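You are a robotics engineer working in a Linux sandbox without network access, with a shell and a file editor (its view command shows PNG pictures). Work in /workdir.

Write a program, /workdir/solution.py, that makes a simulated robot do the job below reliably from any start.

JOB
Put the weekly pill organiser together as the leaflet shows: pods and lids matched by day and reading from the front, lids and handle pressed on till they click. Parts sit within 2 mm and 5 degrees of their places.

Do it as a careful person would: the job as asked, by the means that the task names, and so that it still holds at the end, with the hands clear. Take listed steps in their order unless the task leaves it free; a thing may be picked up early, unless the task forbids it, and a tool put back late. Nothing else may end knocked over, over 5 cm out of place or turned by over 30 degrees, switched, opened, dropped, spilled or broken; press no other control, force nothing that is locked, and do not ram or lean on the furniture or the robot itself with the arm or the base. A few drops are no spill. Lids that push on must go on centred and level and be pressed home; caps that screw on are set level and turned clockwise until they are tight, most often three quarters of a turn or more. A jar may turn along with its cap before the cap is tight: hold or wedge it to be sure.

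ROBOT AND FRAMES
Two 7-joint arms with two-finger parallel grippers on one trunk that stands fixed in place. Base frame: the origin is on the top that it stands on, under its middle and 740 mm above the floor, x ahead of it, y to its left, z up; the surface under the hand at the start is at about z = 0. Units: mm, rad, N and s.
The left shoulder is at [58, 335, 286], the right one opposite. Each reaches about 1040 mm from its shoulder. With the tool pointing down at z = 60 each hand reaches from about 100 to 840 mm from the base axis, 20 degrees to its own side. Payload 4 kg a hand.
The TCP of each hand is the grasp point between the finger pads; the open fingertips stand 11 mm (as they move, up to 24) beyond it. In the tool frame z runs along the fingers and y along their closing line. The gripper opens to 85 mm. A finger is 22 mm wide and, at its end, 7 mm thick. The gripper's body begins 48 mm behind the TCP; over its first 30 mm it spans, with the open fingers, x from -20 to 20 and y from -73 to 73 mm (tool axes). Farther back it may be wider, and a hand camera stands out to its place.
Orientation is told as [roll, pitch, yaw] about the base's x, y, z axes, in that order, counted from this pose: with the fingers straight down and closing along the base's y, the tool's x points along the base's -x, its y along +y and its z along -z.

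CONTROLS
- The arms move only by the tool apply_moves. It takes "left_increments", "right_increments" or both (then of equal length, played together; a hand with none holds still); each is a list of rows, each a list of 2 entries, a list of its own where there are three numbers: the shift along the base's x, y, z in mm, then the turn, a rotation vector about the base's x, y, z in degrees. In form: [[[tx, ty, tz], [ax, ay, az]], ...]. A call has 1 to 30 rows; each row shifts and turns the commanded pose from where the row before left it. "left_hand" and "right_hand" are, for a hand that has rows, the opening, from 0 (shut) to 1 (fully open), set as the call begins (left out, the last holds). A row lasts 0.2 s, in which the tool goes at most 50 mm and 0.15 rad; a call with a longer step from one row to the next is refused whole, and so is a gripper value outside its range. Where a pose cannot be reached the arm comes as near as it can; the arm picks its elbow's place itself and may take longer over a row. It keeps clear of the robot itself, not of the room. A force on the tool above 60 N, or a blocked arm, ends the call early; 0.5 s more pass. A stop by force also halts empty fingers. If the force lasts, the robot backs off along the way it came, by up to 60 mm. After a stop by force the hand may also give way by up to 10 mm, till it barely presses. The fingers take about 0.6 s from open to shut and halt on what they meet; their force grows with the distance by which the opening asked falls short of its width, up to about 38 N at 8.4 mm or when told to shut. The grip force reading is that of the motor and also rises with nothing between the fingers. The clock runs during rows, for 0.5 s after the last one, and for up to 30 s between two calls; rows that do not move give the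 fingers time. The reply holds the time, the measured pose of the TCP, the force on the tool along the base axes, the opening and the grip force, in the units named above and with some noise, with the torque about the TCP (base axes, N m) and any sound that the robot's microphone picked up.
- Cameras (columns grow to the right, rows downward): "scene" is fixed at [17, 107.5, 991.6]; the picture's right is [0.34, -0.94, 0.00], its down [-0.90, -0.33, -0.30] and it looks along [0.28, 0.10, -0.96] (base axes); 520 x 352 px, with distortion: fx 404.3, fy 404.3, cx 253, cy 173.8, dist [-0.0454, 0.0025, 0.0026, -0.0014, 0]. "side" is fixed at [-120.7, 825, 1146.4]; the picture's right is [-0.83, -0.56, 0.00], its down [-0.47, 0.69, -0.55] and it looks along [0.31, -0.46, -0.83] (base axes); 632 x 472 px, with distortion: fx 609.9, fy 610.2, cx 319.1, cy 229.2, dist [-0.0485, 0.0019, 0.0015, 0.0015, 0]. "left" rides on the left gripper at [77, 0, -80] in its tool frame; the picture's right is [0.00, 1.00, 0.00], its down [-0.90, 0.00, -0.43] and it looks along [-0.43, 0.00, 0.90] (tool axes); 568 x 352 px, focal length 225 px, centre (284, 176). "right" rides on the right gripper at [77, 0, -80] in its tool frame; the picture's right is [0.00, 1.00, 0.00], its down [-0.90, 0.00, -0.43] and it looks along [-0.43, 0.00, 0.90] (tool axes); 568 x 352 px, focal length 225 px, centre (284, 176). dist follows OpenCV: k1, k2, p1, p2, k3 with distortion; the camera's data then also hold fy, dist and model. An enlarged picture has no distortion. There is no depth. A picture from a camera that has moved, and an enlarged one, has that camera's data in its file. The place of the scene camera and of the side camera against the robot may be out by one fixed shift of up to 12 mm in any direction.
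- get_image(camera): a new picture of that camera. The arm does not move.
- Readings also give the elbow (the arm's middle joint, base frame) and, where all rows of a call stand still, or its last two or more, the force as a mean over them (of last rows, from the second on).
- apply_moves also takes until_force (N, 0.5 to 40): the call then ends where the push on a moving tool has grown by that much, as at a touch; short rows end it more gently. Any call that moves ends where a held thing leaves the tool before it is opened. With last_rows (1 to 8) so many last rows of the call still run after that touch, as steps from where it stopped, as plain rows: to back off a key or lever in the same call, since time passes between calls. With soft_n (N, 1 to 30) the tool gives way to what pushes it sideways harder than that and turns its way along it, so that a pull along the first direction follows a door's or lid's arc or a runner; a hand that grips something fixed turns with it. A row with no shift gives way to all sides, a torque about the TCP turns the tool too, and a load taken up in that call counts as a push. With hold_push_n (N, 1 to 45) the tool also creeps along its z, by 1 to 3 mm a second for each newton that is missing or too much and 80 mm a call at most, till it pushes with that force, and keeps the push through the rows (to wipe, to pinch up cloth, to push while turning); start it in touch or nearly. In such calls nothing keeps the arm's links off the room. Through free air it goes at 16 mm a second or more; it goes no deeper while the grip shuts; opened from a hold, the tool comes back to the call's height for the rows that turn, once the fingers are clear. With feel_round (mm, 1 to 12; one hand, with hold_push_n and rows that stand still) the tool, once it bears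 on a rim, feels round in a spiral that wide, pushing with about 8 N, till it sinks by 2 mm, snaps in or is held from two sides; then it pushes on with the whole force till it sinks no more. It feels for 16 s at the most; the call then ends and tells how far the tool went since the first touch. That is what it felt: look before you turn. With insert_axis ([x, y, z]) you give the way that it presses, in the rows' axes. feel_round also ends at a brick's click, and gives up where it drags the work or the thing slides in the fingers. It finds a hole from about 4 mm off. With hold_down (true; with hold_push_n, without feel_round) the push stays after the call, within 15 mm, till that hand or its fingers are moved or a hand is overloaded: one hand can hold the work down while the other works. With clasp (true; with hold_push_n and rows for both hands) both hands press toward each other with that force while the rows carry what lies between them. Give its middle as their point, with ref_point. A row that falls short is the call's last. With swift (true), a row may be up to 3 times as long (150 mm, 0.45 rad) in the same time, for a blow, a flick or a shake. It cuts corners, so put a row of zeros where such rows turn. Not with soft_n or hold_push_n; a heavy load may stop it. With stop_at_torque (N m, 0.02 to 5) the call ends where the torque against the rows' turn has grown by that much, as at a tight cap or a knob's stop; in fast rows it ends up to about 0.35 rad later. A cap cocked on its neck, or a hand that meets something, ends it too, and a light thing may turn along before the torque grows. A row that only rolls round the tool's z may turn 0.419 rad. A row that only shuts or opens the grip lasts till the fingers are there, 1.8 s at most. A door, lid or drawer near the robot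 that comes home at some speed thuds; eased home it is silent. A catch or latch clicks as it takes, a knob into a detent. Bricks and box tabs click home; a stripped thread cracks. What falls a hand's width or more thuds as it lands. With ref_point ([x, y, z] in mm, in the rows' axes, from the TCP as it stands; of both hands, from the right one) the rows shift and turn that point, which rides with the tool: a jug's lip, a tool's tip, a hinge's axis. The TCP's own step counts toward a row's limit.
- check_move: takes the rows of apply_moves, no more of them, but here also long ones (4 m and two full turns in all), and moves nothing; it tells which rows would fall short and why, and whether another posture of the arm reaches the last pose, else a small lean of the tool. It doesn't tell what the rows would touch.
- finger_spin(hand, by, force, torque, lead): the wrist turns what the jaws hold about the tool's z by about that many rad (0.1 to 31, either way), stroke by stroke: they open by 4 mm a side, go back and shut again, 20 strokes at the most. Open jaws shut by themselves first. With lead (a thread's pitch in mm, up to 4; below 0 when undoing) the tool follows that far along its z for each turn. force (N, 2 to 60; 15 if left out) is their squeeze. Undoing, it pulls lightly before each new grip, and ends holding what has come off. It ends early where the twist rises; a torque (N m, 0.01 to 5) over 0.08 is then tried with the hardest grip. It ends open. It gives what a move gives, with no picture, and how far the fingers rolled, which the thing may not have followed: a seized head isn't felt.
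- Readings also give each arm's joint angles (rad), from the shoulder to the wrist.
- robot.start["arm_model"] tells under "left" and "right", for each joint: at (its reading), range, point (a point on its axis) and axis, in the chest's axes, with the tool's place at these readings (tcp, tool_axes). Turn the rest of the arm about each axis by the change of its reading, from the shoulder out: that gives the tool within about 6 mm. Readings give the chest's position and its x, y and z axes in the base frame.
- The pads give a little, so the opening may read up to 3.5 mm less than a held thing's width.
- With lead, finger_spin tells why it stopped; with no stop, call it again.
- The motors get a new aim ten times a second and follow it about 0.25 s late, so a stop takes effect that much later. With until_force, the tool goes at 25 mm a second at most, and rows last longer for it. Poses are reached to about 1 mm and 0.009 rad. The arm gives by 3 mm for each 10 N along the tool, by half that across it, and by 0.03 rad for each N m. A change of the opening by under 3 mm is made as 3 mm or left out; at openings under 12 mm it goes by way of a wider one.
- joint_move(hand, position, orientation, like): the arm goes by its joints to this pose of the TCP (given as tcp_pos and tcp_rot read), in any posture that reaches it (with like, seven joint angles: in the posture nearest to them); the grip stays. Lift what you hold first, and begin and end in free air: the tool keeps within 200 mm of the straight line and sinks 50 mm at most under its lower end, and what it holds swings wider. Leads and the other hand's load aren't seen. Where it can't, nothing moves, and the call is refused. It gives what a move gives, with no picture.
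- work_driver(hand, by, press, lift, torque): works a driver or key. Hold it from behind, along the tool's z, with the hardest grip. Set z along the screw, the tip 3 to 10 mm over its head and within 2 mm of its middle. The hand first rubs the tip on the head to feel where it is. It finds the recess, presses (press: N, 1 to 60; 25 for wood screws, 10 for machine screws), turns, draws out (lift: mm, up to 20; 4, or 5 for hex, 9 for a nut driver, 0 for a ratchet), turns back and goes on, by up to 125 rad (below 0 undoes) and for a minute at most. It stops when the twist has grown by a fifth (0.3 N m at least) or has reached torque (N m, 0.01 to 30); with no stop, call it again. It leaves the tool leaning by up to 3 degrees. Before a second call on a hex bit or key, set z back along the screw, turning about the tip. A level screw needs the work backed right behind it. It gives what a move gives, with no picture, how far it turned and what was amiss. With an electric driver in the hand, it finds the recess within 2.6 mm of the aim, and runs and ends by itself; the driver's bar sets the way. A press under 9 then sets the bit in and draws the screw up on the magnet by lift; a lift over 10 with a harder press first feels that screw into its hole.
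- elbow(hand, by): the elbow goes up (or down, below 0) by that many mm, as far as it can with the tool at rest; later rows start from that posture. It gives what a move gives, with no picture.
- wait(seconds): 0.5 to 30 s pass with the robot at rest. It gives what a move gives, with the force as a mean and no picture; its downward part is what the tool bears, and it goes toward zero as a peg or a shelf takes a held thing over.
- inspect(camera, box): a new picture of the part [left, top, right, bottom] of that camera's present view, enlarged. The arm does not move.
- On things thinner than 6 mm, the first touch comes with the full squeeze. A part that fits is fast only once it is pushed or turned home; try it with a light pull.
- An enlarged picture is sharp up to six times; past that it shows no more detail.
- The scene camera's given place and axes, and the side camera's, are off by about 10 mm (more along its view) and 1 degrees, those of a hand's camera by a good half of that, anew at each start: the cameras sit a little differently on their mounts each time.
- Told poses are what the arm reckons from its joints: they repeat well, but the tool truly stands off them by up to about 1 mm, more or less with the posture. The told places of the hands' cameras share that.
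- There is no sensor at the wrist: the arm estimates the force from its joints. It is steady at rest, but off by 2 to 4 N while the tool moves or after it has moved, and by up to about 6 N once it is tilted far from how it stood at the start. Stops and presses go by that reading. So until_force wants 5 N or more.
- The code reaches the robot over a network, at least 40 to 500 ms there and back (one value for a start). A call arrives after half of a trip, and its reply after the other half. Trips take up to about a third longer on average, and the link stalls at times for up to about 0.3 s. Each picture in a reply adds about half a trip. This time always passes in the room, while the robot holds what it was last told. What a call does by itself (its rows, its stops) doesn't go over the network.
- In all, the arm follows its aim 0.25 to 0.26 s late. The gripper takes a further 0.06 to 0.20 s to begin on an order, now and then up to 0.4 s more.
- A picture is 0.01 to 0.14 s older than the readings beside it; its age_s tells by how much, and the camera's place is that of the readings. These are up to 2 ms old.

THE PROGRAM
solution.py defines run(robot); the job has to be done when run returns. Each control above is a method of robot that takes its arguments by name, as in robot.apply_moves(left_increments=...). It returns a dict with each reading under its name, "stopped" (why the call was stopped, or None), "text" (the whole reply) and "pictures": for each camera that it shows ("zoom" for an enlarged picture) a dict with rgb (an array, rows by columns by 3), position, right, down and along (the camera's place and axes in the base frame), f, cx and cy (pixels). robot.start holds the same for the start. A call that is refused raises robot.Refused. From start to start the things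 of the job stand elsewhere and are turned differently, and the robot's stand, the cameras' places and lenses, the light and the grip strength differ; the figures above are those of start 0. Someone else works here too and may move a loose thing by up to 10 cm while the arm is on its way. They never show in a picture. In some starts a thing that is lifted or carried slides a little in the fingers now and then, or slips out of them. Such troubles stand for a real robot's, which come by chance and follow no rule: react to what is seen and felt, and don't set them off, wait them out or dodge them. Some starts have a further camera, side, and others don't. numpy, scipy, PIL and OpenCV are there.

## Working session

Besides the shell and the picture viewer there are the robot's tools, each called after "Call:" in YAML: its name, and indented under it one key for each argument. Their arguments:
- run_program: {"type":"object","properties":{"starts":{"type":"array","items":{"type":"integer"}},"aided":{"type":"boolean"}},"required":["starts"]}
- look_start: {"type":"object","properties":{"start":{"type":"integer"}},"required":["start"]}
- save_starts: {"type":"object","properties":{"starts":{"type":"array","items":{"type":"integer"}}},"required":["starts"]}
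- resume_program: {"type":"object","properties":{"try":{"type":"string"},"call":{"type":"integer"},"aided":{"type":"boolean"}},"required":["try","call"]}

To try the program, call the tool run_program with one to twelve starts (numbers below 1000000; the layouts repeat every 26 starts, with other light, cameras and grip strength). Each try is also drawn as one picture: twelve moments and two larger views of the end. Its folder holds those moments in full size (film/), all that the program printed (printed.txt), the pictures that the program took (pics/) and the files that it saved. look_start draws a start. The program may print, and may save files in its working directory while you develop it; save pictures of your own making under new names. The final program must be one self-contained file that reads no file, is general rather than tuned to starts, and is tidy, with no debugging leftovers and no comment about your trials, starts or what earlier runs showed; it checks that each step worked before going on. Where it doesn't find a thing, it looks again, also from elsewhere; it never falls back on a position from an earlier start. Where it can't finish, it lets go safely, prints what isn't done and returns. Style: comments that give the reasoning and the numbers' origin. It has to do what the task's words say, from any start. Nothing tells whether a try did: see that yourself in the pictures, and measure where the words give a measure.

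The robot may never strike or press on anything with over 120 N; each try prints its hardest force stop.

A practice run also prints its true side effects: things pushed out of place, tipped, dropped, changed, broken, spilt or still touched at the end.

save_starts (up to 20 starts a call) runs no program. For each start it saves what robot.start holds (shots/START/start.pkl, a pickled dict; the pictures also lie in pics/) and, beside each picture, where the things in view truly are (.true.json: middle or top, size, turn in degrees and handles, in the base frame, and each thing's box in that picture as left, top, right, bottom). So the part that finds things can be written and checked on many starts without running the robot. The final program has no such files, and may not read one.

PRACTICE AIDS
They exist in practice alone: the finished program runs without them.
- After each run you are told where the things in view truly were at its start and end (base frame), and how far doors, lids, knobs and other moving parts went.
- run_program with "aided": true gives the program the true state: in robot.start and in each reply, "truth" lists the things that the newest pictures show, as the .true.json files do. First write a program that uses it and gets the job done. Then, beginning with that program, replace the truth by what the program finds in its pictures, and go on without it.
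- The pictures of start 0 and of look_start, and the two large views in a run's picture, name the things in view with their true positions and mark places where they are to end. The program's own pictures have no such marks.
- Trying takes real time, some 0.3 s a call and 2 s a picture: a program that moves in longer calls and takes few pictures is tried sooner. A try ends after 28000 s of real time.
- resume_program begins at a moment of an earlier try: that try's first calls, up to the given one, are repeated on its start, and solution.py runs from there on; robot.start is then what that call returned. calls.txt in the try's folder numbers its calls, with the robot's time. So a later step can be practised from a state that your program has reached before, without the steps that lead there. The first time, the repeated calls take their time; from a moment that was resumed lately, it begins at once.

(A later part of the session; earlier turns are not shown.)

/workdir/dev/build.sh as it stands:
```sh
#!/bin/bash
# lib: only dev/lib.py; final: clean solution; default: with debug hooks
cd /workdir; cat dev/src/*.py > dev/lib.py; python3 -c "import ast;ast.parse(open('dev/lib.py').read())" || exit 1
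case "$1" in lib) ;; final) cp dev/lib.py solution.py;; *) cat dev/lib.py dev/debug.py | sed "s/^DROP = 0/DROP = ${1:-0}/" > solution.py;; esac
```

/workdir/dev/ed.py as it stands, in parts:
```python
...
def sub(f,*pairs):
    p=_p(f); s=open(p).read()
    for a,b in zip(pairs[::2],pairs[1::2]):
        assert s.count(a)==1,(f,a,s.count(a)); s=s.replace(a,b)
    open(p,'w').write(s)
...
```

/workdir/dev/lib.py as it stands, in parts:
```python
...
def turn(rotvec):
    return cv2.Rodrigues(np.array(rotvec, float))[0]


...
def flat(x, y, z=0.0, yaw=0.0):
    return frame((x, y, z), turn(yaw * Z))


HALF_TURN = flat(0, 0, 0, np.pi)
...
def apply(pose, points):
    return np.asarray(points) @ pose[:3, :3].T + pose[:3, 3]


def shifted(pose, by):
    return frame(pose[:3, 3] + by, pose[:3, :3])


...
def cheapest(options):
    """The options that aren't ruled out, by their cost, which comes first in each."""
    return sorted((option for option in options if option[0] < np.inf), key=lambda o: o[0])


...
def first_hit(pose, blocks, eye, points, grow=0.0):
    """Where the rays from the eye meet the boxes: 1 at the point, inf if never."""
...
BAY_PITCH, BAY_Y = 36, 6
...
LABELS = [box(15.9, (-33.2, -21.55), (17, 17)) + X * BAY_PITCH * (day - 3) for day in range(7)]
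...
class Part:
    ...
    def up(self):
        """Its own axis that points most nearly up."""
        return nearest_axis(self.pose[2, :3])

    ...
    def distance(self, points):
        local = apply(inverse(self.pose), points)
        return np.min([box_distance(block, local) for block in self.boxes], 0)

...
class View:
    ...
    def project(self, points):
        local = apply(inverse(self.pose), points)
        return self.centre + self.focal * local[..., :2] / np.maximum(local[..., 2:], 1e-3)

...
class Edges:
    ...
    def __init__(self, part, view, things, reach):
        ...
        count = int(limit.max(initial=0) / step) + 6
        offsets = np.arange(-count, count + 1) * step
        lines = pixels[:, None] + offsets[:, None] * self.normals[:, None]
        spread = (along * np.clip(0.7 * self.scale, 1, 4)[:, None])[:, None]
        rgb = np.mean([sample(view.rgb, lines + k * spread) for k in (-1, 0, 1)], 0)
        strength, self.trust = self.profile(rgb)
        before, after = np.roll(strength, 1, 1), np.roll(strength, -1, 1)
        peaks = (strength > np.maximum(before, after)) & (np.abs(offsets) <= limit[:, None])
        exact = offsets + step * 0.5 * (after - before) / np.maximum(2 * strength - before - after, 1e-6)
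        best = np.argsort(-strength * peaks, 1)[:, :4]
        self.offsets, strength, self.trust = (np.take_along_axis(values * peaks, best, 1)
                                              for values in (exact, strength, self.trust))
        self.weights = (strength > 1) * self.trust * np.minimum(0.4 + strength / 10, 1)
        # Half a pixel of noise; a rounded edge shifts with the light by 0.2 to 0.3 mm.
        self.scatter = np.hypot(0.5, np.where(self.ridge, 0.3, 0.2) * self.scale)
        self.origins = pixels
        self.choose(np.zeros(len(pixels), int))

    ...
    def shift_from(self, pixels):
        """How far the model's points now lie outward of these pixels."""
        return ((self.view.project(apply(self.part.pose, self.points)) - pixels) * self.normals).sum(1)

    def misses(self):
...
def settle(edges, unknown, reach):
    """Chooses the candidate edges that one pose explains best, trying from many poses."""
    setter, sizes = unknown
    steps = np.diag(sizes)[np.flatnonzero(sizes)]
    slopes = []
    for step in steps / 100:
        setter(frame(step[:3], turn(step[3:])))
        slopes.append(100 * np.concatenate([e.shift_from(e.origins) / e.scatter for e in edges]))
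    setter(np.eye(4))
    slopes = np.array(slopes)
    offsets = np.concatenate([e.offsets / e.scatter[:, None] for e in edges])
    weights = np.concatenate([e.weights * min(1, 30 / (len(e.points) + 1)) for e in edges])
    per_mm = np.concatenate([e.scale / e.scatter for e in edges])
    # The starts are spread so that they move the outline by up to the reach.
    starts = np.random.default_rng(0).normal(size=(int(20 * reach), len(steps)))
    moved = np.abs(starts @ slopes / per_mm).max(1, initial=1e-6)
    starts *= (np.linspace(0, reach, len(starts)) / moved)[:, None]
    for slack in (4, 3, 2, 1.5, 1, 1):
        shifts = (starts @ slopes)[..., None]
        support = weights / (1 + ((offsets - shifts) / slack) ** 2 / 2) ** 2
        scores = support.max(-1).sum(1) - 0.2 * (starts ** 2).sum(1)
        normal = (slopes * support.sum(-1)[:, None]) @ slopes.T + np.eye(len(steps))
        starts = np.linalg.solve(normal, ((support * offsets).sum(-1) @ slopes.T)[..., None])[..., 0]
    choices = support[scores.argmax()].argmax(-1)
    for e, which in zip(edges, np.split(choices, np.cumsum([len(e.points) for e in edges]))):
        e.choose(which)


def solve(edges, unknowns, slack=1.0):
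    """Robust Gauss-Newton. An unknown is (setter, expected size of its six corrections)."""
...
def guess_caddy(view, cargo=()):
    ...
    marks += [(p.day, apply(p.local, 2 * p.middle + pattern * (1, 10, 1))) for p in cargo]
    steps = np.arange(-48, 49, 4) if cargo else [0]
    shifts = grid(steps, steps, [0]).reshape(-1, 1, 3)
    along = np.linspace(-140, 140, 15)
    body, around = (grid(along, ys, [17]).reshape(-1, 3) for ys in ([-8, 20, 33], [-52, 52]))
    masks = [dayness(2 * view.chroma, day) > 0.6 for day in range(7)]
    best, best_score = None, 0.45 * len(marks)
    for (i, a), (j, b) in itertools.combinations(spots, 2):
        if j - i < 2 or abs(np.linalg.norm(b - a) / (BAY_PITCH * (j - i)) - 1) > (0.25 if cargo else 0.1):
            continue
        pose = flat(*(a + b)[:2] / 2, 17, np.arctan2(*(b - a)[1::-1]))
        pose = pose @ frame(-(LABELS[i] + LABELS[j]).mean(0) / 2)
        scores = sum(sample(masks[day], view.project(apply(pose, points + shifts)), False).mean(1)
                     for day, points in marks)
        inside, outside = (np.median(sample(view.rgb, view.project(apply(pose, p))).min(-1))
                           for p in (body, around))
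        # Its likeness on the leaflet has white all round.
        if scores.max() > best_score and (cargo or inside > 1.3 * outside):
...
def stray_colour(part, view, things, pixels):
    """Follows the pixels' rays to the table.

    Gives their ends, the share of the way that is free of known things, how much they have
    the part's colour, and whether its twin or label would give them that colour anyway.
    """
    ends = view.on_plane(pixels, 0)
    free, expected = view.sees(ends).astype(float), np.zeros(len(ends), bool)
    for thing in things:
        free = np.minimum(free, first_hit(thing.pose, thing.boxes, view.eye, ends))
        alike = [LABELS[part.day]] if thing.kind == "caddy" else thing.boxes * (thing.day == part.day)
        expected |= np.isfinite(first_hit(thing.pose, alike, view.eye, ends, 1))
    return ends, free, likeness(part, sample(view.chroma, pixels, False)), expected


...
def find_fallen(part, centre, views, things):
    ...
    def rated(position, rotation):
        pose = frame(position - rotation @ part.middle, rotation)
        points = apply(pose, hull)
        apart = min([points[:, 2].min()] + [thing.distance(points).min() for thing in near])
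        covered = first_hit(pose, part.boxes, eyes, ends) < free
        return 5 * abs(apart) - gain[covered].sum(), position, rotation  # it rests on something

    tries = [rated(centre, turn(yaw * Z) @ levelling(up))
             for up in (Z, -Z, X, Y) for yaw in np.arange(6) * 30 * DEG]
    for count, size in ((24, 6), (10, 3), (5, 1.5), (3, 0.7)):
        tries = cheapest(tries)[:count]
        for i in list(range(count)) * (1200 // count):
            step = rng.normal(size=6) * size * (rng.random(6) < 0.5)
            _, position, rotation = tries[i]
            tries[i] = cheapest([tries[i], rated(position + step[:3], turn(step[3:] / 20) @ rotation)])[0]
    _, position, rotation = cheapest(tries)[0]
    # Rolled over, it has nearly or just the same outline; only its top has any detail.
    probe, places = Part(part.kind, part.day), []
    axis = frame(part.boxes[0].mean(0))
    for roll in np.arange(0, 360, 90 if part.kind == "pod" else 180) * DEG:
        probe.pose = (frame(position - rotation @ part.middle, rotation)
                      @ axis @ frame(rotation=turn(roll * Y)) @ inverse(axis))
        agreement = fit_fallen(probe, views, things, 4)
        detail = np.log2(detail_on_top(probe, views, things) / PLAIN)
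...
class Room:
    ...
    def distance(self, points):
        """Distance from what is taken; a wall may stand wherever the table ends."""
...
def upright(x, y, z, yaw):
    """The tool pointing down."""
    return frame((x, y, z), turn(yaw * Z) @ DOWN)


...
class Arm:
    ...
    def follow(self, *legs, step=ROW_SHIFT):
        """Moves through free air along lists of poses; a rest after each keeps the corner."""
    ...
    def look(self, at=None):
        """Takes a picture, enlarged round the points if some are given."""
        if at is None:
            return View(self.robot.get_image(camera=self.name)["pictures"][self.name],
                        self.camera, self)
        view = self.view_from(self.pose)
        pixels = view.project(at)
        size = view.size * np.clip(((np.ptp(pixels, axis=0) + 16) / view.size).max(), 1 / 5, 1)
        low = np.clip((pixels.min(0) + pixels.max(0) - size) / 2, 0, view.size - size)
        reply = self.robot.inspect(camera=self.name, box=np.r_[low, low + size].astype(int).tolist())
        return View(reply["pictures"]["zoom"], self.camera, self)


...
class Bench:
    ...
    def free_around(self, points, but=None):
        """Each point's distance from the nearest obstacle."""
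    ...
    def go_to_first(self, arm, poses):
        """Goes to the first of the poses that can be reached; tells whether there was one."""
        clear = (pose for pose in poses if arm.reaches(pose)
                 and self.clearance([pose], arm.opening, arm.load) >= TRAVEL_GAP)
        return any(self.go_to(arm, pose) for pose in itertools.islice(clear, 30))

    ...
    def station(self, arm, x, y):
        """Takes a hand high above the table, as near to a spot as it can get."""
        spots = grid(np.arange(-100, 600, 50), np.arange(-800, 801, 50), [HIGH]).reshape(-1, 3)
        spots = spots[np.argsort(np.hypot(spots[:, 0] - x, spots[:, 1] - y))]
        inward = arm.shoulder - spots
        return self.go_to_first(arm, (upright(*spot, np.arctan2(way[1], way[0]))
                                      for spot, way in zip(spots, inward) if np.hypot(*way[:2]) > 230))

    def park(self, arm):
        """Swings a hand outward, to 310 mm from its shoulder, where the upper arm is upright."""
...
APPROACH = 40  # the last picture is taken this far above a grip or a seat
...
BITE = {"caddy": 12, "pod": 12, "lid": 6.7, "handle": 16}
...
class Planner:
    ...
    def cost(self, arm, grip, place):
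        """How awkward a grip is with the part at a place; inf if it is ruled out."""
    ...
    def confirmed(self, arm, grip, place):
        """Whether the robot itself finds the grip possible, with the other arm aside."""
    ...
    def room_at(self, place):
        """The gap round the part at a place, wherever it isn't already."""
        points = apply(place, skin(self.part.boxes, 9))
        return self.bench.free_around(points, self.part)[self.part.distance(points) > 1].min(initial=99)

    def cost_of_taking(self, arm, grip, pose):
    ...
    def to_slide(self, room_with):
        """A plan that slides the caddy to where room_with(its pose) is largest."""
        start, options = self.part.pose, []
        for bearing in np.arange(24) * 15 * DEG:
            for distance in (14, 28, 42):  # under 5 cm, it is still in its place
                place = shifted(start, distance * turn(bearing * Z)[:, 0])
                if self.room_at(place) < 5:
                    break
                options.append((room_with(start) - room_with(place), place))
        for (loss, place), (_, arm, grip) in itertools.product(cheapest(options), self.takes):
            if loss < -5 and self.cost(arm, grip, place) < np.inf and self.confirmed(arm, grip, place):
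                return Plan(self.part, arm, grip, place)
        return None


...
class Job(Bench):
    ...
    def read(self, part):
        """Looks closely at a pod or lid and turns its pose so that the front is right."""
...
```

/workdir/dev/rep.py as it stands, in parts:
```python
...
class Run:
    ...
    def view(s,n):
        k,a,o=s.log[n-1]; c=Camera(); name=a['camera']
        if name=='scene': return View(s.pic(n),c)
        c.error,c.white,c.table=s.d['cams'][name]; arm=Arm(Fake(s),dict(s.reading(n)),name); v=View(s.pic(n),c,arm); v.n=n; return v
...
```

```bash
cd /workdir/dev; cat src/70_job.py; cat debug.py; cat ed.py
```

```text
# -------------------------------------------------------------------- the job

# Where each hand looks from (y to its own side): first, and when something is missing.
SURVEY = ((220, 570), (540, 400), (560, 80), (230, 130))
FURTHER = ((400, -100), (100, 80), (520, 250), (420, 650), (50, 620))
SURE = 0.6  # the agreement from which a fit counts; wrong places reach about 0.5
# Stopped this high above its seat, a part stands on the rim; inside it stops at 0 to 1.5 mm.
RIM = {"pod": 5, "lid": 2.8, "handle": 6}
PRESS = {"pod": 10, "lid": 28, "handle": 38}  # push fits take up to 24 N


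class Job(Bench):
    """Finds the parts and puts them together."""

    surveyed = False

    def tour(self, spots):
        """Yields pictures from high above these spots, by either hand."""
        for arm in list(self.arms):
            self.engage(arm)
            for x, y in spots:
                if self.station(arm, x, arm.side * y):
                    yield arm.look()

    def survey(self):
        """Maps the table, calibrates the hand cameras and finds the parts."""
        overhead = Camera()
        views = [arm.first_view for arm in self.arms]
        # Uncalibrated, the scene camera may be 30 mm off on the table, a hand's 15 mm.
        self.room.carve(View(self.robot.start["pictures"]["scene"], overhead), 12)
        for view in views:
            self.room.carve(view, 8)
        self.room.explain(trunk_distance, 35)
        for spots in (SURVEY, FURTHER):
            for view in self.tour(spots):
                views.append(view)
                self.room.carve(view, 8)
            for arm in self.arms:
                calibrate(arm.camera, views, self.caddy)
            if self.caddy.local is not None:
                break
        else:
            raise Trouble("the caddy is nowhere to be seen")
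        for arm in list(self.arms):
            views += self.circle_caddy(arm, (190, 140, 190))
            self.room.carve(View(self.robot.get_image(camera="scene")["pictures"]["scene"],
                                 overhead), 12)
            if calibrate(arm.camera, views, self.caddy) < 2:
                raise Trouble(f"the {arm.name} camera can't be calibrated on the caddy")
        for view in views:
            self.room.carve(view)
        self.room.explain(self.caddy.distance)
        for part in self.parts[-1:] + self.parts[:-1]:  # tall things first: they hide low ones
            self.find(part, views[2:])
        for part in self.parts[-1:] + self.parts[:-1]:
            if part.in_doubt:
                self.seek(part)
        any(self.gauge(arm, self.parts[-1]) for arm in list(self.arms))
        for arm in list(self.arms):  # with the handle's place known, the hands may come lower
            calibrate(arm.camera, views + self.circle_caddy(arm, (75, 75, 75)), self.caddy)
        self.surveyed = True

    def circle_caddy(self, arm, heights):
        """Pictures of the caddy with the hand turned in different directions.

        The camera's mounting error turns with the hand and the caddy doesn't.
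        """
        views = []

        def new(view):
            return all(gap(view.told, other.told)[1] > 80 * DEG for other in views)

        labels = apply(self.caddy.pose, [label.mean(0) for label in LABELS[2:5]])
        for height in heights:
            if self.face(arm, labels, height, new, self.caddy):
                views.append(arm.look())
        return views

    def find(self, part, views):
        """Searches whole pictures for a part that is the right way up on the table."""
        finder = {"caddy": find_caddy, "handle": find_handle}.get(part.kind, find_coloured)
        return self.adopt(part, finder(part, views, self.things(part)))

    def adopt(self, part, places):
        """Settles on the best of a part's possible places, if any is good enough."""
        # Of things that look alike, the one nearest to the work is the part.
        near = self.caddy.pose if part.local is None else part.pose
        places = cheapest((gap(pose, near)[0] / 1200 - agreement, pose)
                          for agreement, pose in places if agreement > SURE)
        if places:
            part.pose, part.in_doubt = places[0][1], False
            self.room.explain(part.distance)
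        return bool(places)

    def track(self, part, views, sizes=STANDING, reach=4):
        """Refines a part's pose if the pictures show it about there; gives the agreement, or 0."""
        before = part.pose
        if part.carrier is None and part.lies_flat:
            part.pose = part.grounded(before)
        shaded = part.carrier is not None  # pads and neighbours spoil some of its edges
        agreement = fit(part, views, self.things(), sizes, reach)
        if agreement > SURE - 0.05 - 0.1 * shaded:
            return agreement
        part.pose = before
        return 0

    def gauge(self, arm, handle):
        """Measures the handle by its two ends, from above its middle; returns the pictures.

        From afar the ends blur into the legs, and one end alone reads up to 3 mm off.
        """
        def amidships(view):
            return abs(apply(inverse(handle.pose), view.eye)[0]) < 70

        ends = apply(handle.pose, [(-142, 0, 60), (142, 0, 60)])
        if not self.face(arm, ends + 10 * Z, 170, amidships, handle):
            return []
        views = [arm.look(end + corners(box(30, 30, 0))) for end in ends]
        self.track(handle, views, reach=14)
        return views

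    def search(self, part):
        """Yields pictures from where the hand is, round a part's last place, then all over."""
        yield self.active.look()
        eyes = []
        for height in (200, 260, 260) * (part.local is not None):
            over = part.surroundings(0) * (1, 1, 0) + 50 * Z  # above the lids, which would hide it
            if arm := self.face_anew(over, height, eyes, part, apart=130):
                yield arm.look()
        yield from self.tour(SURVEY + FURTHER)

    def seek(self, part):
        """Finds a part anew. One that has been seen before may have fallen since."""
        views, tried = [], []
        for view in self.search(part):
            views = views[-3:] + [view]
            if part.local is None or part.kind == "caddy":
                found = self.find(part, [view])
            elif len(views) < 3:
                continue
            elif part.kind == "handle":
                found = self.find(part, views)
            else:
                found = self.examine(part, views, tried)
            if found:
                return
        raise Trouble(f"the {part.name} is nowhere to be seen")

    def examine(self, part, views, tried):
        """Looks from all sides at the likeliest spot not yet tried for a pod or lid."""
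        others = self.things(part)
        points = grid(*[np.arange(-304, 305, 8)] * 2, (8, 20, 34, 48)).reshape(-1, 3)
        nearness = 1 / (1 + (np.linalg.norm(points, axis=1) / 250) ** 2)
        points += part.centre * (1, 1, 0)
        shares = stray_share(part, views, others, points) * (self.free_around(points, part) > 3)
        for spot in tried:
            shares[np.linalg.norm(points - spot, axis=1) < 40] = 0
        if shares.max() < 0.15 or len(tried) >= 4:
            return False
        tried.append(spot := points[(shares * nearness).argmax()])

        def aslant(view):
            return 0.6 < unit(view.eye - spot)[2] < 0.88

        eyes, close = [], []
        for _ in range(4):
            if arm := self.face_anew(spot[None] + 5 * Z, 130, eyes, part, aslant, 150):
                close.append(arm.look(spot + corners(box(45, 45, 20))))
        if len(close) < 2:
            return False
        points = spot + grid(*[np.arange(-24, 25, 4)] * 3).reshape(-1, 3)
        shares = stray_share(part, close, others, points) * (self.free_around(points, part) > 3)
        return self.adopt(part, [find_fallen(part, points[shares.argmax()], close, others)])

    def face_anew(self, points, height, eyes, part, wanted=lambda view: True, apart=90):
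        """Takes either camera to a place apart from the eyes so far; returns its arm."""
        def good(view):
            sight = np.linspace(points.mean(0), view.eye, 12)[3:]
            return (wanted(view) and all(np.linalg.norm(view.eye - eye) > apart for eye in eyes)
                    and self.room.distance(sight).min() > 10)

        for arm in list(self.arms):
            if self.face(arm, points, height, good, part):
                eyes.append(arm.view_from(arm.pose).eye)
                return arm
        return None

    def notice(self, view):
        """Notes the loose parts that a picture no longer shows in their places."""
        for part in self.things(self.caddy):
            if (part.carrier is None and gap(view.pose, part.pose)[0] < 400
                    and view.sees(part.surroundings(0), self.things(part)).sum() > 3
                    and self.room.distance(np.linspace(part.centre, view.eye, 20)).min() > 10
                    and not colour_matches(part, [view], self.things())):
                part.lose()

    def locate_caddy(self, view):
        """Measures the caddy afresh: it is loose, and each arm sees it a little elsewhere."""
        if not (self.track(self.caddy, [view]) or self.find(self.caddy, [view])):
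            self.caddy.lose()
            raise Trouble("the caddy is no longer where it was")

    def read(self, part):
        """Looks closely at a pod or lid and turns its pose so that the front is right."""
        def shows_print(view):
            toward = unit(apply(inverse(part.pose), view.eye))
            return abs(toward[1]) > 0.4 if part.kind == "pod" else toward[2] > 0.75

        eyes, misses = [], 0
        while len(eyes) < 5 and misses < 2:
            points = apply(part.pose, grid([-14, 0, 14], [-26, 26], [16]).reshape(-1, 3))
            if not (arm := self.face_anew(points, 170, eyes, part, shows_print)):
                break
            if part.carrier:
                self.locate_caddy(arm.look())
            view = arm.look(part.surroundings(12))
            if not self.track(part, [view]) or detail_on_top(part, [view], self.things()) < PLAIN:
                misses += 1
            elif vote := front_vote(part, view, self.things()):
                part.pose = part.pose @ flat(0, 0, 0, np.pi * (vote < 0))
                part.was_read = True
                return True
        return False

    def take(self, arm, part, grip):
        """Grips a part, with a last look just before the fingers go down."""
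        def give_up(why):
            part.lose()
            raise Trouble(why)

        self.engage(arm)
        arm.set_opening(grip.width + grip.room)
        views = self.gauge(arm, part) if part.kind == "handle" else []
        planned = part.pose
        way = way_in(planned @ grip.tool)
        self.travel(arm, shifted(planned @ grip.tool, way * APPROACH))
        views.append(arm.look())
        self.notice(views[-1])
        if part.in_doubt or not self.track(part, views) or gap(part.pose, planned)[0] > 8:
            give_up(f"the {part.name} is no longer where it was")
        if part.lies_flat:
            part.pose = part.grounded(part.pose)
        goal = part.pose @ grip.tool
        arm.follow([shifted(goal, way * (APPROACH if part.up[2] < 1 else BITE[part.kind] + 8))], step=12)
        if arm.lower(goal) > 2.5:
            give_up("the fingers met something on their way down")
        arm.set_opening(0)
        if abs(arm.opening - grip.width) > 4:
            give_up(f"the fingers shut to {arm.opening:.0f} mm on the {part.name}")
        part.hand_to(arm)
        arm.load, arm.span = part, arm.opening
        # The pads have centred and squared it.
        rotation, pinched = grip.tool[:3, :3].T, apply(grip.tool, PADS)
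        rotation = turn(np.cross(rotation @ nearest_axis(rotation[1]), Y)) @ rotation
        part.local = frame(apply(part.local, pinched) * (1, 0, 1), rotation) @ frame(-pinched)

    def measure_load(self, arm, view):
        """Fits the load's pose in the fingers; tells whether it could."""
        part, taken, fits = arm.load, arm.load.pose, []
        # It stays put or slides down under its weight; anything else has to fit clearly better.
        for sag, sizes in ((0, SLID), (4, SLID), (8, SLID), (2, TWISTED)):
            part.pose = shifted(taken, -sag * Z)
            if agreement := self.track(part, [view], sizes):
                fits.append((0.06 * len(fits) - agreement, part.pose))
        part.pose = cheapest(fits)[0][1] if fits else taken
        # One picture tells depth and pitch to 0.7 mm and 1 degree: less well than the grip does.
        sunk, pitched = abs((part.pose - taken)[2, 3]), gap(taken, part.pose)[1]
        if sunk < (4 if part.kind == "handle" else 2) and pitched < 2.5 * DEG:
            part.pose = taken
            self.track(part, [view], GRIPPED)
        return bool(fits)

    def release(self, arm, carrier):
        part, arm.load = arm.load, None
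        part.hand_to(carrier)
        arm.set_opening(arm.opening + FINGER_ROOM)
        arm.back_off(-APPROACH * arm.aim[:3, 2])

    def set_down(self, arm, spot):
        """Puts the load on the table, which it finds by touch."""
        part = arm.load
        self.travel(arm, shifted(spot @ inverse(part.local), Z * APPROACH))
        measured = self.measure_load(arm, arm.look(part.surroundings(8)))
        goal = spot @ inverse(part.local)
        arm.follow([shifted(goal, Z * (15 if measured else APPROACH))], step=12)
        left = arm.lower(shifted(goal, -5 * Z)) - 5
        self.release(arm, None)
        part.pose = part.grounded(part.pose)
        if left > 4 or not measured:
            part.lose()

    def line_up(self, arm):
        """Holds the load over its place, measures both and returns the tool's pose at the seat."""
        part = arm.load
        pod = self.parts[part.day] if part.kind == "lid" else None

        def goal():
            seat = self.caddy.pose @ part.seat
            if pod:  # it has a little play in its bay
                seat = flat(*pod.centre[:2], seat[2, 3], yaw_of(pod.pose))
            return seat @ inverse(part.local)

        for _ in range(4):
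            expected = goal()
            aside = -20 * unit(expected[:3, 0] * (1, 1, 0)) * bool(pod)  # to uncover the pod
            self.travel(arm, shifted(expected, Z * APPROACH + aside))
            whole = close = arm.look()
            if part.day is not None:
                close = arm.look(np.concatenate([p.surroundings(6) for p in (part, pod) if p]))
            if not self.measure_load(arm, close):
                raise Trouble(f"the {part.name} has shifted in the fingers")
            if pod and front_vote(part, close, self.things()) < 0:
                part.was_read = False
                raise Trouble(f"the {part.name} is held back to front")
            self.locate_caddy(whole)
            if pod:
                pod.local = pod.seat
                self.track(pod, [close], (1, 1, 0, 0, 0, 0.02))
            if gap(expected, goal())[0] < 5 and gap(expected, goal())[1] < 4 * DEG:
                return goal()
        raise Trouble(f"the {part.name} can't be lined up with its place")

    def insert(self, arm):
        """Lowers the load into its place and presses it home."""
        part, snaps = arm.load, arm.snaps

        def above():
            return arm.pose[2, 3] - goal[2, 3]

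        def home():
            return above() < 3 if part.kind == "pod" else arm.snaps > snaps

        # No picture shows whether the handle has slid lengthwise; its slots catch it from 2 mm.
        for slid in (0, 4, -4, 8, -8) if part.kind == "handle" else (0, 0, 0):
            goal = shifted(self.line_up(arm), slid * self.caddy.pose[:3, 0])
            arm.follow([shifted(goal, Z * APPROACH)],
                       [shifted(goal, Z * (12 if part.kind == "lid" else 22))], step=12)
            arm.lower(shifted(goal, -3 * Z))
            # A light push takes it off a chamfer; on the rim the hand has to feel round.
            for feel in (False, True, False):
                if home():
                    break
                if feel:
                    arm.press(PRESS[part.kind], feel_round=3)
                else:
                    arm.press(PRESS[part.kind if above() < RIM[part.kind] else "pod"])
            if home():
                self.release(arm, self.caddy)
                return
            too_deep = above() < -8
            arm.back_off(Z * APPROACH, 20)
            if too_deep and part.kind == "lid":
                self.parts[part.day].lose()
                raise Trouble(f"there is no pod under the {part.name}")
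        raise Trouble(f"the {part.name} doesn't go in")

    def check_pod(self, pod):
        """A pod doesn't click: looks whether it stays in its bay and reads from the front."""
        pod.local = pod.seat
        if not (seen := self.read(pod)):  # something may hide both its ends
            self.face(self.active, pod.centre[None] + 16 * Z, 150)
            self.locate_caddy(view := self.active.look())
            seen = self.track(pod, [view])
        distance, angle = gap(pod.local, pod.seat)
        if not seen or distance > 3 or angle > 5 * DEG:
            pod.lose()
            raise Trouble(f"the {pod.name} doesn't sit right")
        pod.local = pod.seat

    def next_plan(self, part):
        """The next carry that brings a part nearer to its seat."""
        planner = Planner(self, part)
        if not part.stands:
            plan = planner.to_table()
        elif part.day is not None and not (part.was_read or self.read(part)):
            part.lose()
            raise Trouble(f"the {part.name}'s print can't be read")
        elif not (plan := planner.to_seat()) and not planner.seat_is_open():
            plan = planner.to_clear(planner.seat) or Planner(self, self.caddy).to_slide(
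                lambda pose: self.free_around(apply(pose @ part.seat, [130 * Z]))[0])
        plan = plan or planner.to_clear(part.pose)
        if not plan:
            raise Trouble(f"no grip on the {part.name} is free")
        return plan

    def advance(self, part):
        """Takes the next step for a part's sake: a search, a carry or a check."""
        if not self.surveyed:
            self.survey()
        for lost in [self.caddy] + self.parts:
            if lost.in_doubt:
                self.seek(lost)
        if part.carrier is not self.caddy:
            self.carry(*self.next_plan(part))
        if part.carrier is self.caddy:
            if part.kind == "pod":
                self.check_pod(part)
            part.done = True

    def carry(self, part, arm, grip, spot):
        """Brings a part to a spot on the table or to its seat. The caddy is slid, not lifted."""
        self.take(arm, part, grip)
        if part is self.caddy:
            arm.follow([shifted(spot @ inverse(part.local), Z)], step=5)
            self.release(arm, None)
            return
        arm.back_off(way_in(arm.aim) * APPROACH, 20)
        if spot is None:
            self.insert(arm)
        else:
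            self.set_down(arm, spot)

    def to_do(self):
        return [part for part in self.parts if not part.done]

    def assemble(self):
        """Puts the parts in, in the leaflet's order, and starts over on one that goes wrong."""
        tally = Counter()
        while self.to_do():
            part = self.to_do()[0]
            tally[part] += 1
            if tally[part] > 20:
                raise Trouble(f"the {part.name} gets no nearer to its place")
            try:
                self.advance(part)
            except (Trouble, self.robot.Refused) as trouble:
                print(f"{part.name}: {trouble}")
                self.let_go(self.active)
                tally[part, str(trouble)] += 1
                if tally[part, str(trouble)] > 3:
                    raise

    def let_go(self, arm):
        """Leaves the hand empty and in free air, whatever went wrong."""
        with suppress(Trouble):
            if arm.load and arm.load is not self.caddy:
                if plan := Planner(self, arm.load).to_table():
                    self.set_down(arm, plan.spot)
        if part := arm.load:
            arm.load = None
            part.lose()
        if part or arm.pose[2, 3] < 100:
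            arm.set_opening(arm.opening + FINGER_ROOM)
            arm.back_off(Z * APPROACH)


def run(robot):
    job = Job(robot)
    try:
        job.assemble()
        print("The organiser is together.")
    except (Trouble, robot.Refused) as trouble:
        print(f"Stopped: {trouble}. Not in place:", ", ".join(part.name for part in job.to_do()))
    with suppress(Trouble, robot.Refused):
        job.park(job.active)


# ---- practice only
import pickle as _pk, traceback as _tb, time as _time
_run = run
_LOG = []
class _Rec:
    def __init__(s, r): s.r = r; s.start = r.start; s.Refused = r.Refused; s.n = 0
    def __getattr__(s, k):
        f = getattr(s.r, k)
        def g(**a):
            s.n += 1
            try: o = f(**a)
            except s.Refused as e:
                print('REFUSED', s.n, k, e); _LOG.append((k, a, None)); raise
            q = dict(o); q['pictures'] = {c: {x: y for x, y in p.items() if x != 'rgb'} for c, p in (o.get('pictures') or {}).items()}
            _LOG.append((k, a, q))
            for l in o['text'].split('\n'):
                if (l.startswith('heard') and 'snap' not in l) or (k == 'apply_moves' and ('out of reach' in l or (l.startswith('stopped') and 'as was asked' not in l and 'it sank and' not in l))): print('  !', s.n, l[:200])
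            return o
        return g
_EV = []
_fit = fit
_SC = [0]
def fit(*a, **k):
    _SC[0] = _fit(*a, **k); return _SC[0]
_track = Job.track
def _tr(self, part, views, sizes=STANDING, *a, **k):
    b = part.pose
    snap = [(t.kind, t.day, t.pose) for t in self.things()]
    ok = _track(self, part, views, sizes, *a, **k)
    d = inverse(b @ frame(part.middle)) @ part.pose @ frame(part.middle)
    _EV.append(dict(n=self.robot.n, kind=part.kind, day=part.day, sizes=sizes, ok=ok, score=_SC[0], before=b, after=part.pose, things=snap,
                    views=[(v.n, v.camera.error, v.camera.white, v.fingers) for v in views]))
    if not ok and sizes not in (SLID, TWISTED): print('   track', self.robot.n, part.name, False, round(_SC[0], 2))
    return ok
Job.track = _tr
_ml = Job.measure_load
def _mld(self, arm, view):
    part = arm.load; b = part.pose; ok = _ml(self, arm, view)
    d = inverse(b @ frame(part.middle)) @ part.pose @ frame(part.middle)
    if not ok or abs(d[:3, 3]).max() > 1.2 or abs(rotvec_of(d)).max() > 2.5 * DEG: print('   track', self.robot.n, part.name, 'SLID', ok, 0, d[:3, 3].round(2), (rotvec_of(d) / DEG).round(2))
    return ok
Job.measure_load = _mld
_look = Arm.look
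def _lk(self, *a, **k):
    v = _look(self, *a, **k); v.n = self.robot.n; return v
Arm.look = _lk
_ff = find_fallen
_FF = []
def find_fallen(part, centre, views, things):
    a, T = _ff(part, centre, views, things)
    name = 'red orange yellow green blue purple pink'.split()[part.day] + (' day pod' if part.kind == 'pod' else ' pod lid')
    tr = [t for _, _, o in _LOG[-12:] if o for t in (o.get('truth') or []) if isinstance(t, dict) and t.get('name') == name]
    _FF.append(dict(kind=part.kind, day=part.day, centre=centre, views=[v.n for v in views], things=[(t.kind, t.day, t.pose) for t in things], pose=T, score=a, truth=tr[-1:]))
    print('   fallen', views[-1].n, part.name, round(a, 2), apply(T, part.middle).round(0), 'up', T[2, :3].round(2), [(t['centre'], t['tilt']) for t in tr[-1:]])
    return a, T
DROP = 0
_rng = np.random.default_rng()
_travel = Job.travel
_N = {}
def _tv(self, arm, goal):
    p = arm.load
    if p and _rng.random() < DROP * (p.kind == 'handle' and 9 or 1) and not _N.get(p.name):
        _N[p.name] = 1
        for _ in range(20):
            g = shifted(goal, np.r_[_rng.normal(size=2) * _rng.choice([5, 20, 60]), _rng.uniform(0, 30)]) @ frame(rotation=turn(Y * _rng.normal() * .3 * (p.kind != 'handle') + Z * _rng.normal() * .3))
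            if self.go_to_first(arm, [g]):
                arm.load = None; p.lose(); arm.set_opening(70); raise Trouble('DROPPED for practice')
    _travel(self, arm, goal)
Job.travel = _tv
_np = Job.next_plan
def _npl(self, part):
    p = _np(self, part); print(p.part.name, p.arm.name, p.grip.width, round(p.grip.cost), p.spot is not None and p.spot[:2, 3], p.arm.readings["t"]); return p
Job.next_plan = _npl
_G = [None]
_lu = Job.line_up
def _lup(self, arm):
    _G[0] = None; g = _lu(self, arm); _G[0] = g, arm.load, arm.snaps; return g
Job.line_up = _lup
def _rep(arm, what):
    g, p, s = _G[0]; print('   ' + what, p.name, round(arm.pose[2, 3] - g[2, 3], 2), arm.snaps - s, (arm.pose - g)[:2, 3].round(2))
_lo = Arm.lower
def _low(self, goal):
    o = _lo(self, goal)
    if _G[0] and self.load is _G[0][1] and gap(goal, _G[0][0])[0] < 4: _rep(self, 'touch')
    return o
Arm.lower = _low
_pr = Arm.press
def _prs(self, f, **k):
    _pr(self, f, **k); _rep(self, 'felt' if k else 'pressed')
Arm.press = _prs
_sv = Job.survey
_X = {}
def _s(self):
    _sv(self)
    _X.update(taken=np.packbits(self.room.taken), poses=[(t.kind, t.day, t.pose) for t in self.things()], cams={a.name: (a.camera.error, a.camera.white, a.camera.table) for a in self.arms})
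    print('survey', self.robot.n, self.arms[0].readings['t'], 'missing', [p.name for p in self.parts if p.local is None])
Job.survey = _s
def run(robot):
    r = _Rec(robot); t = _time.process_time()
    try: _run(r)
    except Exception: print(_tb.format_exc())
    import collections
    print('END', dict(collections.Counter(k for k, _, _ in _LOG)), 'cpu', round(_time.process_time() - t))
    st = dict(robot.start); st['pictures'] = {c: {x: y for x, y in p.items() if x != 'rgb'} for c, p in st['pictures'].items()}
    _pk.dump(dict(start=st, log=_LOG, ev=_EV, ff=_FF, **_X), open('log.pkl', 'wb'))
    print('\n' * 2500)
import glob
def _p(f): return glob.glob('/workdir/dev/src/'+f+'*')[0] if f[0].isdigit() else '/workdir/dev/'+f
def sub(f,*pairs):
    p=_p(f); s=open(p).read()
    for a,b in zip(pairs[::2],pairs[1::2]):
        assert s.count(a)==1,(f,a,s.count(a)); s=s.replace(a,b)
    open(p,'w').write(s)
def span(f,a,b,new):
    """replace from text a up to (not including) text b (None: end)"""
    p=_p(f); s=open(p).read(); assert s.count(a)==1,(f,a,s.count(a)); i=s.index(a); j=s.index(b,i+1) if b else len(s)
    open(p,'w').write(s[:i]+new+s[j:])
```

```bash
cd /workdir/dev; cat > /tmp/e.py <<'EOF'
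from ed import *
sub('30',
"""        exact = offsets + step * 0.5 * (after - before) / np.maximum(2 * strength - before - after, 1e-6)
""",
"""        bend = np.maximum(2 * strength - before - after, 1e-6)
        exact = offsets + step * 0.5 * (after - before) / bend  # the top of a parabola
""",
"""        return ((self.view.project(apply(self.part.pose, self.points)) - pixels) * self.normals).sum(1)
""",
"""        now = self.view.project(apply(self.part.pose, self.points))
        return ((now - pixels) * self.normals).sum(1)
""",
"""        starts = np.linalg.solve(normal, ((support * offsets).sum(-1) @ slopes.T)[..., None])[..., 0]
""",
"""        pull = (support * offsets).sum(-1) @ slopes.T
        starts = np.linalg.solve(normal, pull[..., None])[..., 0]
""",
"""        if j - i < 2 or abs(np.linalg.norm(b - a) / (BAY_PITCH * (j - i)) - 1) > (0.25 if cargo else 0.1):
""",
"""        apart = BAY_PITCH * (j - i)
        if j - i < 2 or abs(np.linalg.norm(b - a) - apart) > apart * (0.25 if cargo else 0.1):
""",
"""        alike = [LABELS[part.day]] if thing.kind == "caddy" else thing.boxes * (thing.day == part.day)
        expected |= np.isfinite(first_hit(thing.pose, alike, view.eye, ends, 1))
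""",
"""        if thing.kind == "caddy" or thing.day == part.day:
            alike = [LABELS[part.day]] if thing.kind == "caddy" else thing.boxes
            expected |= np.isfinite(first_hit(thing.pose, alike, view.eye, ends, 1))
""",
"""            tries[i] = cheapest([tries[i], rated(position + step[:3], turn(step[3:] / 20) @ rotation)])[0]
""",
"""            nudged = rated(position + step[:3], turn(step[3:] / 20) @ rotation)
            tries[i] = cheapest([tries[i], nudged])[0]
""")
sub('50',
"""        reply = self.robot.inspect(camera=self.name, box=np.r_[low, low + size].astype(int).tolist())
""",
"""        window = np.r_[low, low + size].astype(int).tolist()
        reply = self.robot.inspect(camera=self.name, box=window)
""")
sub('60',
"""        inward = arm.shoulder - spots
        return self.go_to_first(arm, (upright(*spot, np.arctan2(way[1], way[0]))
                                      for spot, way in zip(spots, inward) if np.hypot(*way[:2]) > 230))
""",
"""        return self.go_to_first(arm, (
            upright(*spot, np.arctan2(inward[1], inward[0]))
            for spot, inward in zip(spots, arm.shoulder - spots) if np.hypot(*inward[:2]) > 230))
""")
sub('65',
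"""        return self.bench.free_around(points, self.part)[self.part.distance(points) > 1].min(initial=99)
""",
"""        gaps = self.bench.free_around(points, self.part)
        return gaps[self.part.distance(points) > 1].min(initial=99)
""",
"""            if loss < -5 and self.cost(arm, grip, place) < np.inf and self.confirmed(arm, grip, place):
""",
"""            if (loss < -5 and self.cost(arm, grip, place) < np.inf
                    and self.confirmed(arm, grip, place)):
""")
sub('70',
"""        arm.follow([shifted(goal, way * (APPROACH if part.up[2] < 1 else BITE[part.kind] + 8))], step=12)
""",
"""        slow_from = APPROACH if part.up[2] < 1 else BITE[part.kind] + 8
        arm.follow([shifted(goal, way * slow_from)], step=12)
""",
"""                part.pose = part.pose @ flat(0, 0, 0, np.pi * (vote < 0))
""",
"""                if vote < 0:
                    part.pose = part.pose @ HALF_TURN
""")
import glob
for i,p in enumerate(sorted(glob.glob('/workdir/dev/src/*.py'))):
    s=open(p).read().strip('\n')+'\n'
    open(p,'w').write(('\n\n' if i else '')+s)
EOF
PYTHONPATH=. python3 /tmp/e.py; awk 'length>100 {print FILENAME": "FNR}' src/*.py; ./build.sh; grep -n -B3 -A1 '^# ---' lib.py | head -80; cat brief.sh
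```

```text
31-    """An arm ended its move early so as to keep clear of the robot itself."""
32-
33-
34:# ------------------------------------------------------------------ geometry
35-
--
142-    return nearest
143-
144-
145:# -------------------------------------------------------------------- shapes
146-
--
313-        return rows
314-
315-
316:# ------------------------------------------------------------------ pictures
317-
--
449-        return (np.bincount(labels.ravel()) > 1500)[labels] & (labels > 0)
450-
451-
452:# ------------------------------------------------------------- fitting edges
453-
--
647-    return fit(part, views, things, STANDING, 2)
648-
649-
650:# ------------------------------------------------------------------- finding
651-
--
805-    return sorted(found, key=lambda place: -place[0])
806-
807-
808:# ------------------------------------------------- print, and parts that fell
809-
--
933-    return max(places, key=lambda place: place[0])
934-
935-
936:# ---------------------------------------------------------------- free space
937-
--
1010-        return np.minimum(np.maximum(thing, above), wall - 15)
1011-
1012-
1013:# ---------------------------------------------------------------------- arms
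1014-
--
1237-        return View(reply["pictures"]["zoom"], self.camera, self)
1238-
1239-
1240:# ------------------------------------------------------------ getting about
1241-
--
1383-            and view.sees(points, self.things(but)).all()))
1384-
1385-
1386:# ------------------------------------------------------------- choosing grips
1387-
--
1594-        return None
1595-
1596-
1597:# -------------------------------------------------------------------- the job
1598-
#!/bin/bash
# one-line-per-part digest of a run's printed text
for d in /workdir/runs/$1*; do echo "== $(basename $d)"; grep -v '^$' $d/printed.txt | python3 -c "
import sys,re
out=[];cur=''
for l in sys.stdin:
    l=l.rstrip()
    m=re.match(r'(\w+ \w+|handle|caddy) (left|right) ([\d.]+) (\d+) (.*) [\d.]+$',l)
    if m: cur+=' |'+(m[1][:2]+m[1][4])+m[2][0].upper()+(m[4] if m[4]!='0' else '')+('>' if m[5]!='False' else ''); continue
    m=re.match(r'   (touch|pressed|felt) \D*?(-?[\d.]+) (\d )?',l)
    if m: cur+=' '+m[1][0]+'%.1f'%float(m[2])+('*'*int(m[3]) if m[3] else ''); continue
    m=re.match(r'   track .*SLID True \S+ \[(.*?)\]',l)
    if m:
        z=float(m[1].split()[2]); cur+=' s%.1f'%z if abs(z)>1.2 else ''; continue
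    m=re.match(r'   seated .*?\[(.*?)\] \[(.*?)\]',l)
    if m and 'UNSEEN' not in l and max(abs(float(x)) for x in m[1].split())<1.5 and max(abs(float(x)) for x in m[2].split())<3.5: continue
    if cur: print(cur); cur=''
    print(l[:170])
"; done
```

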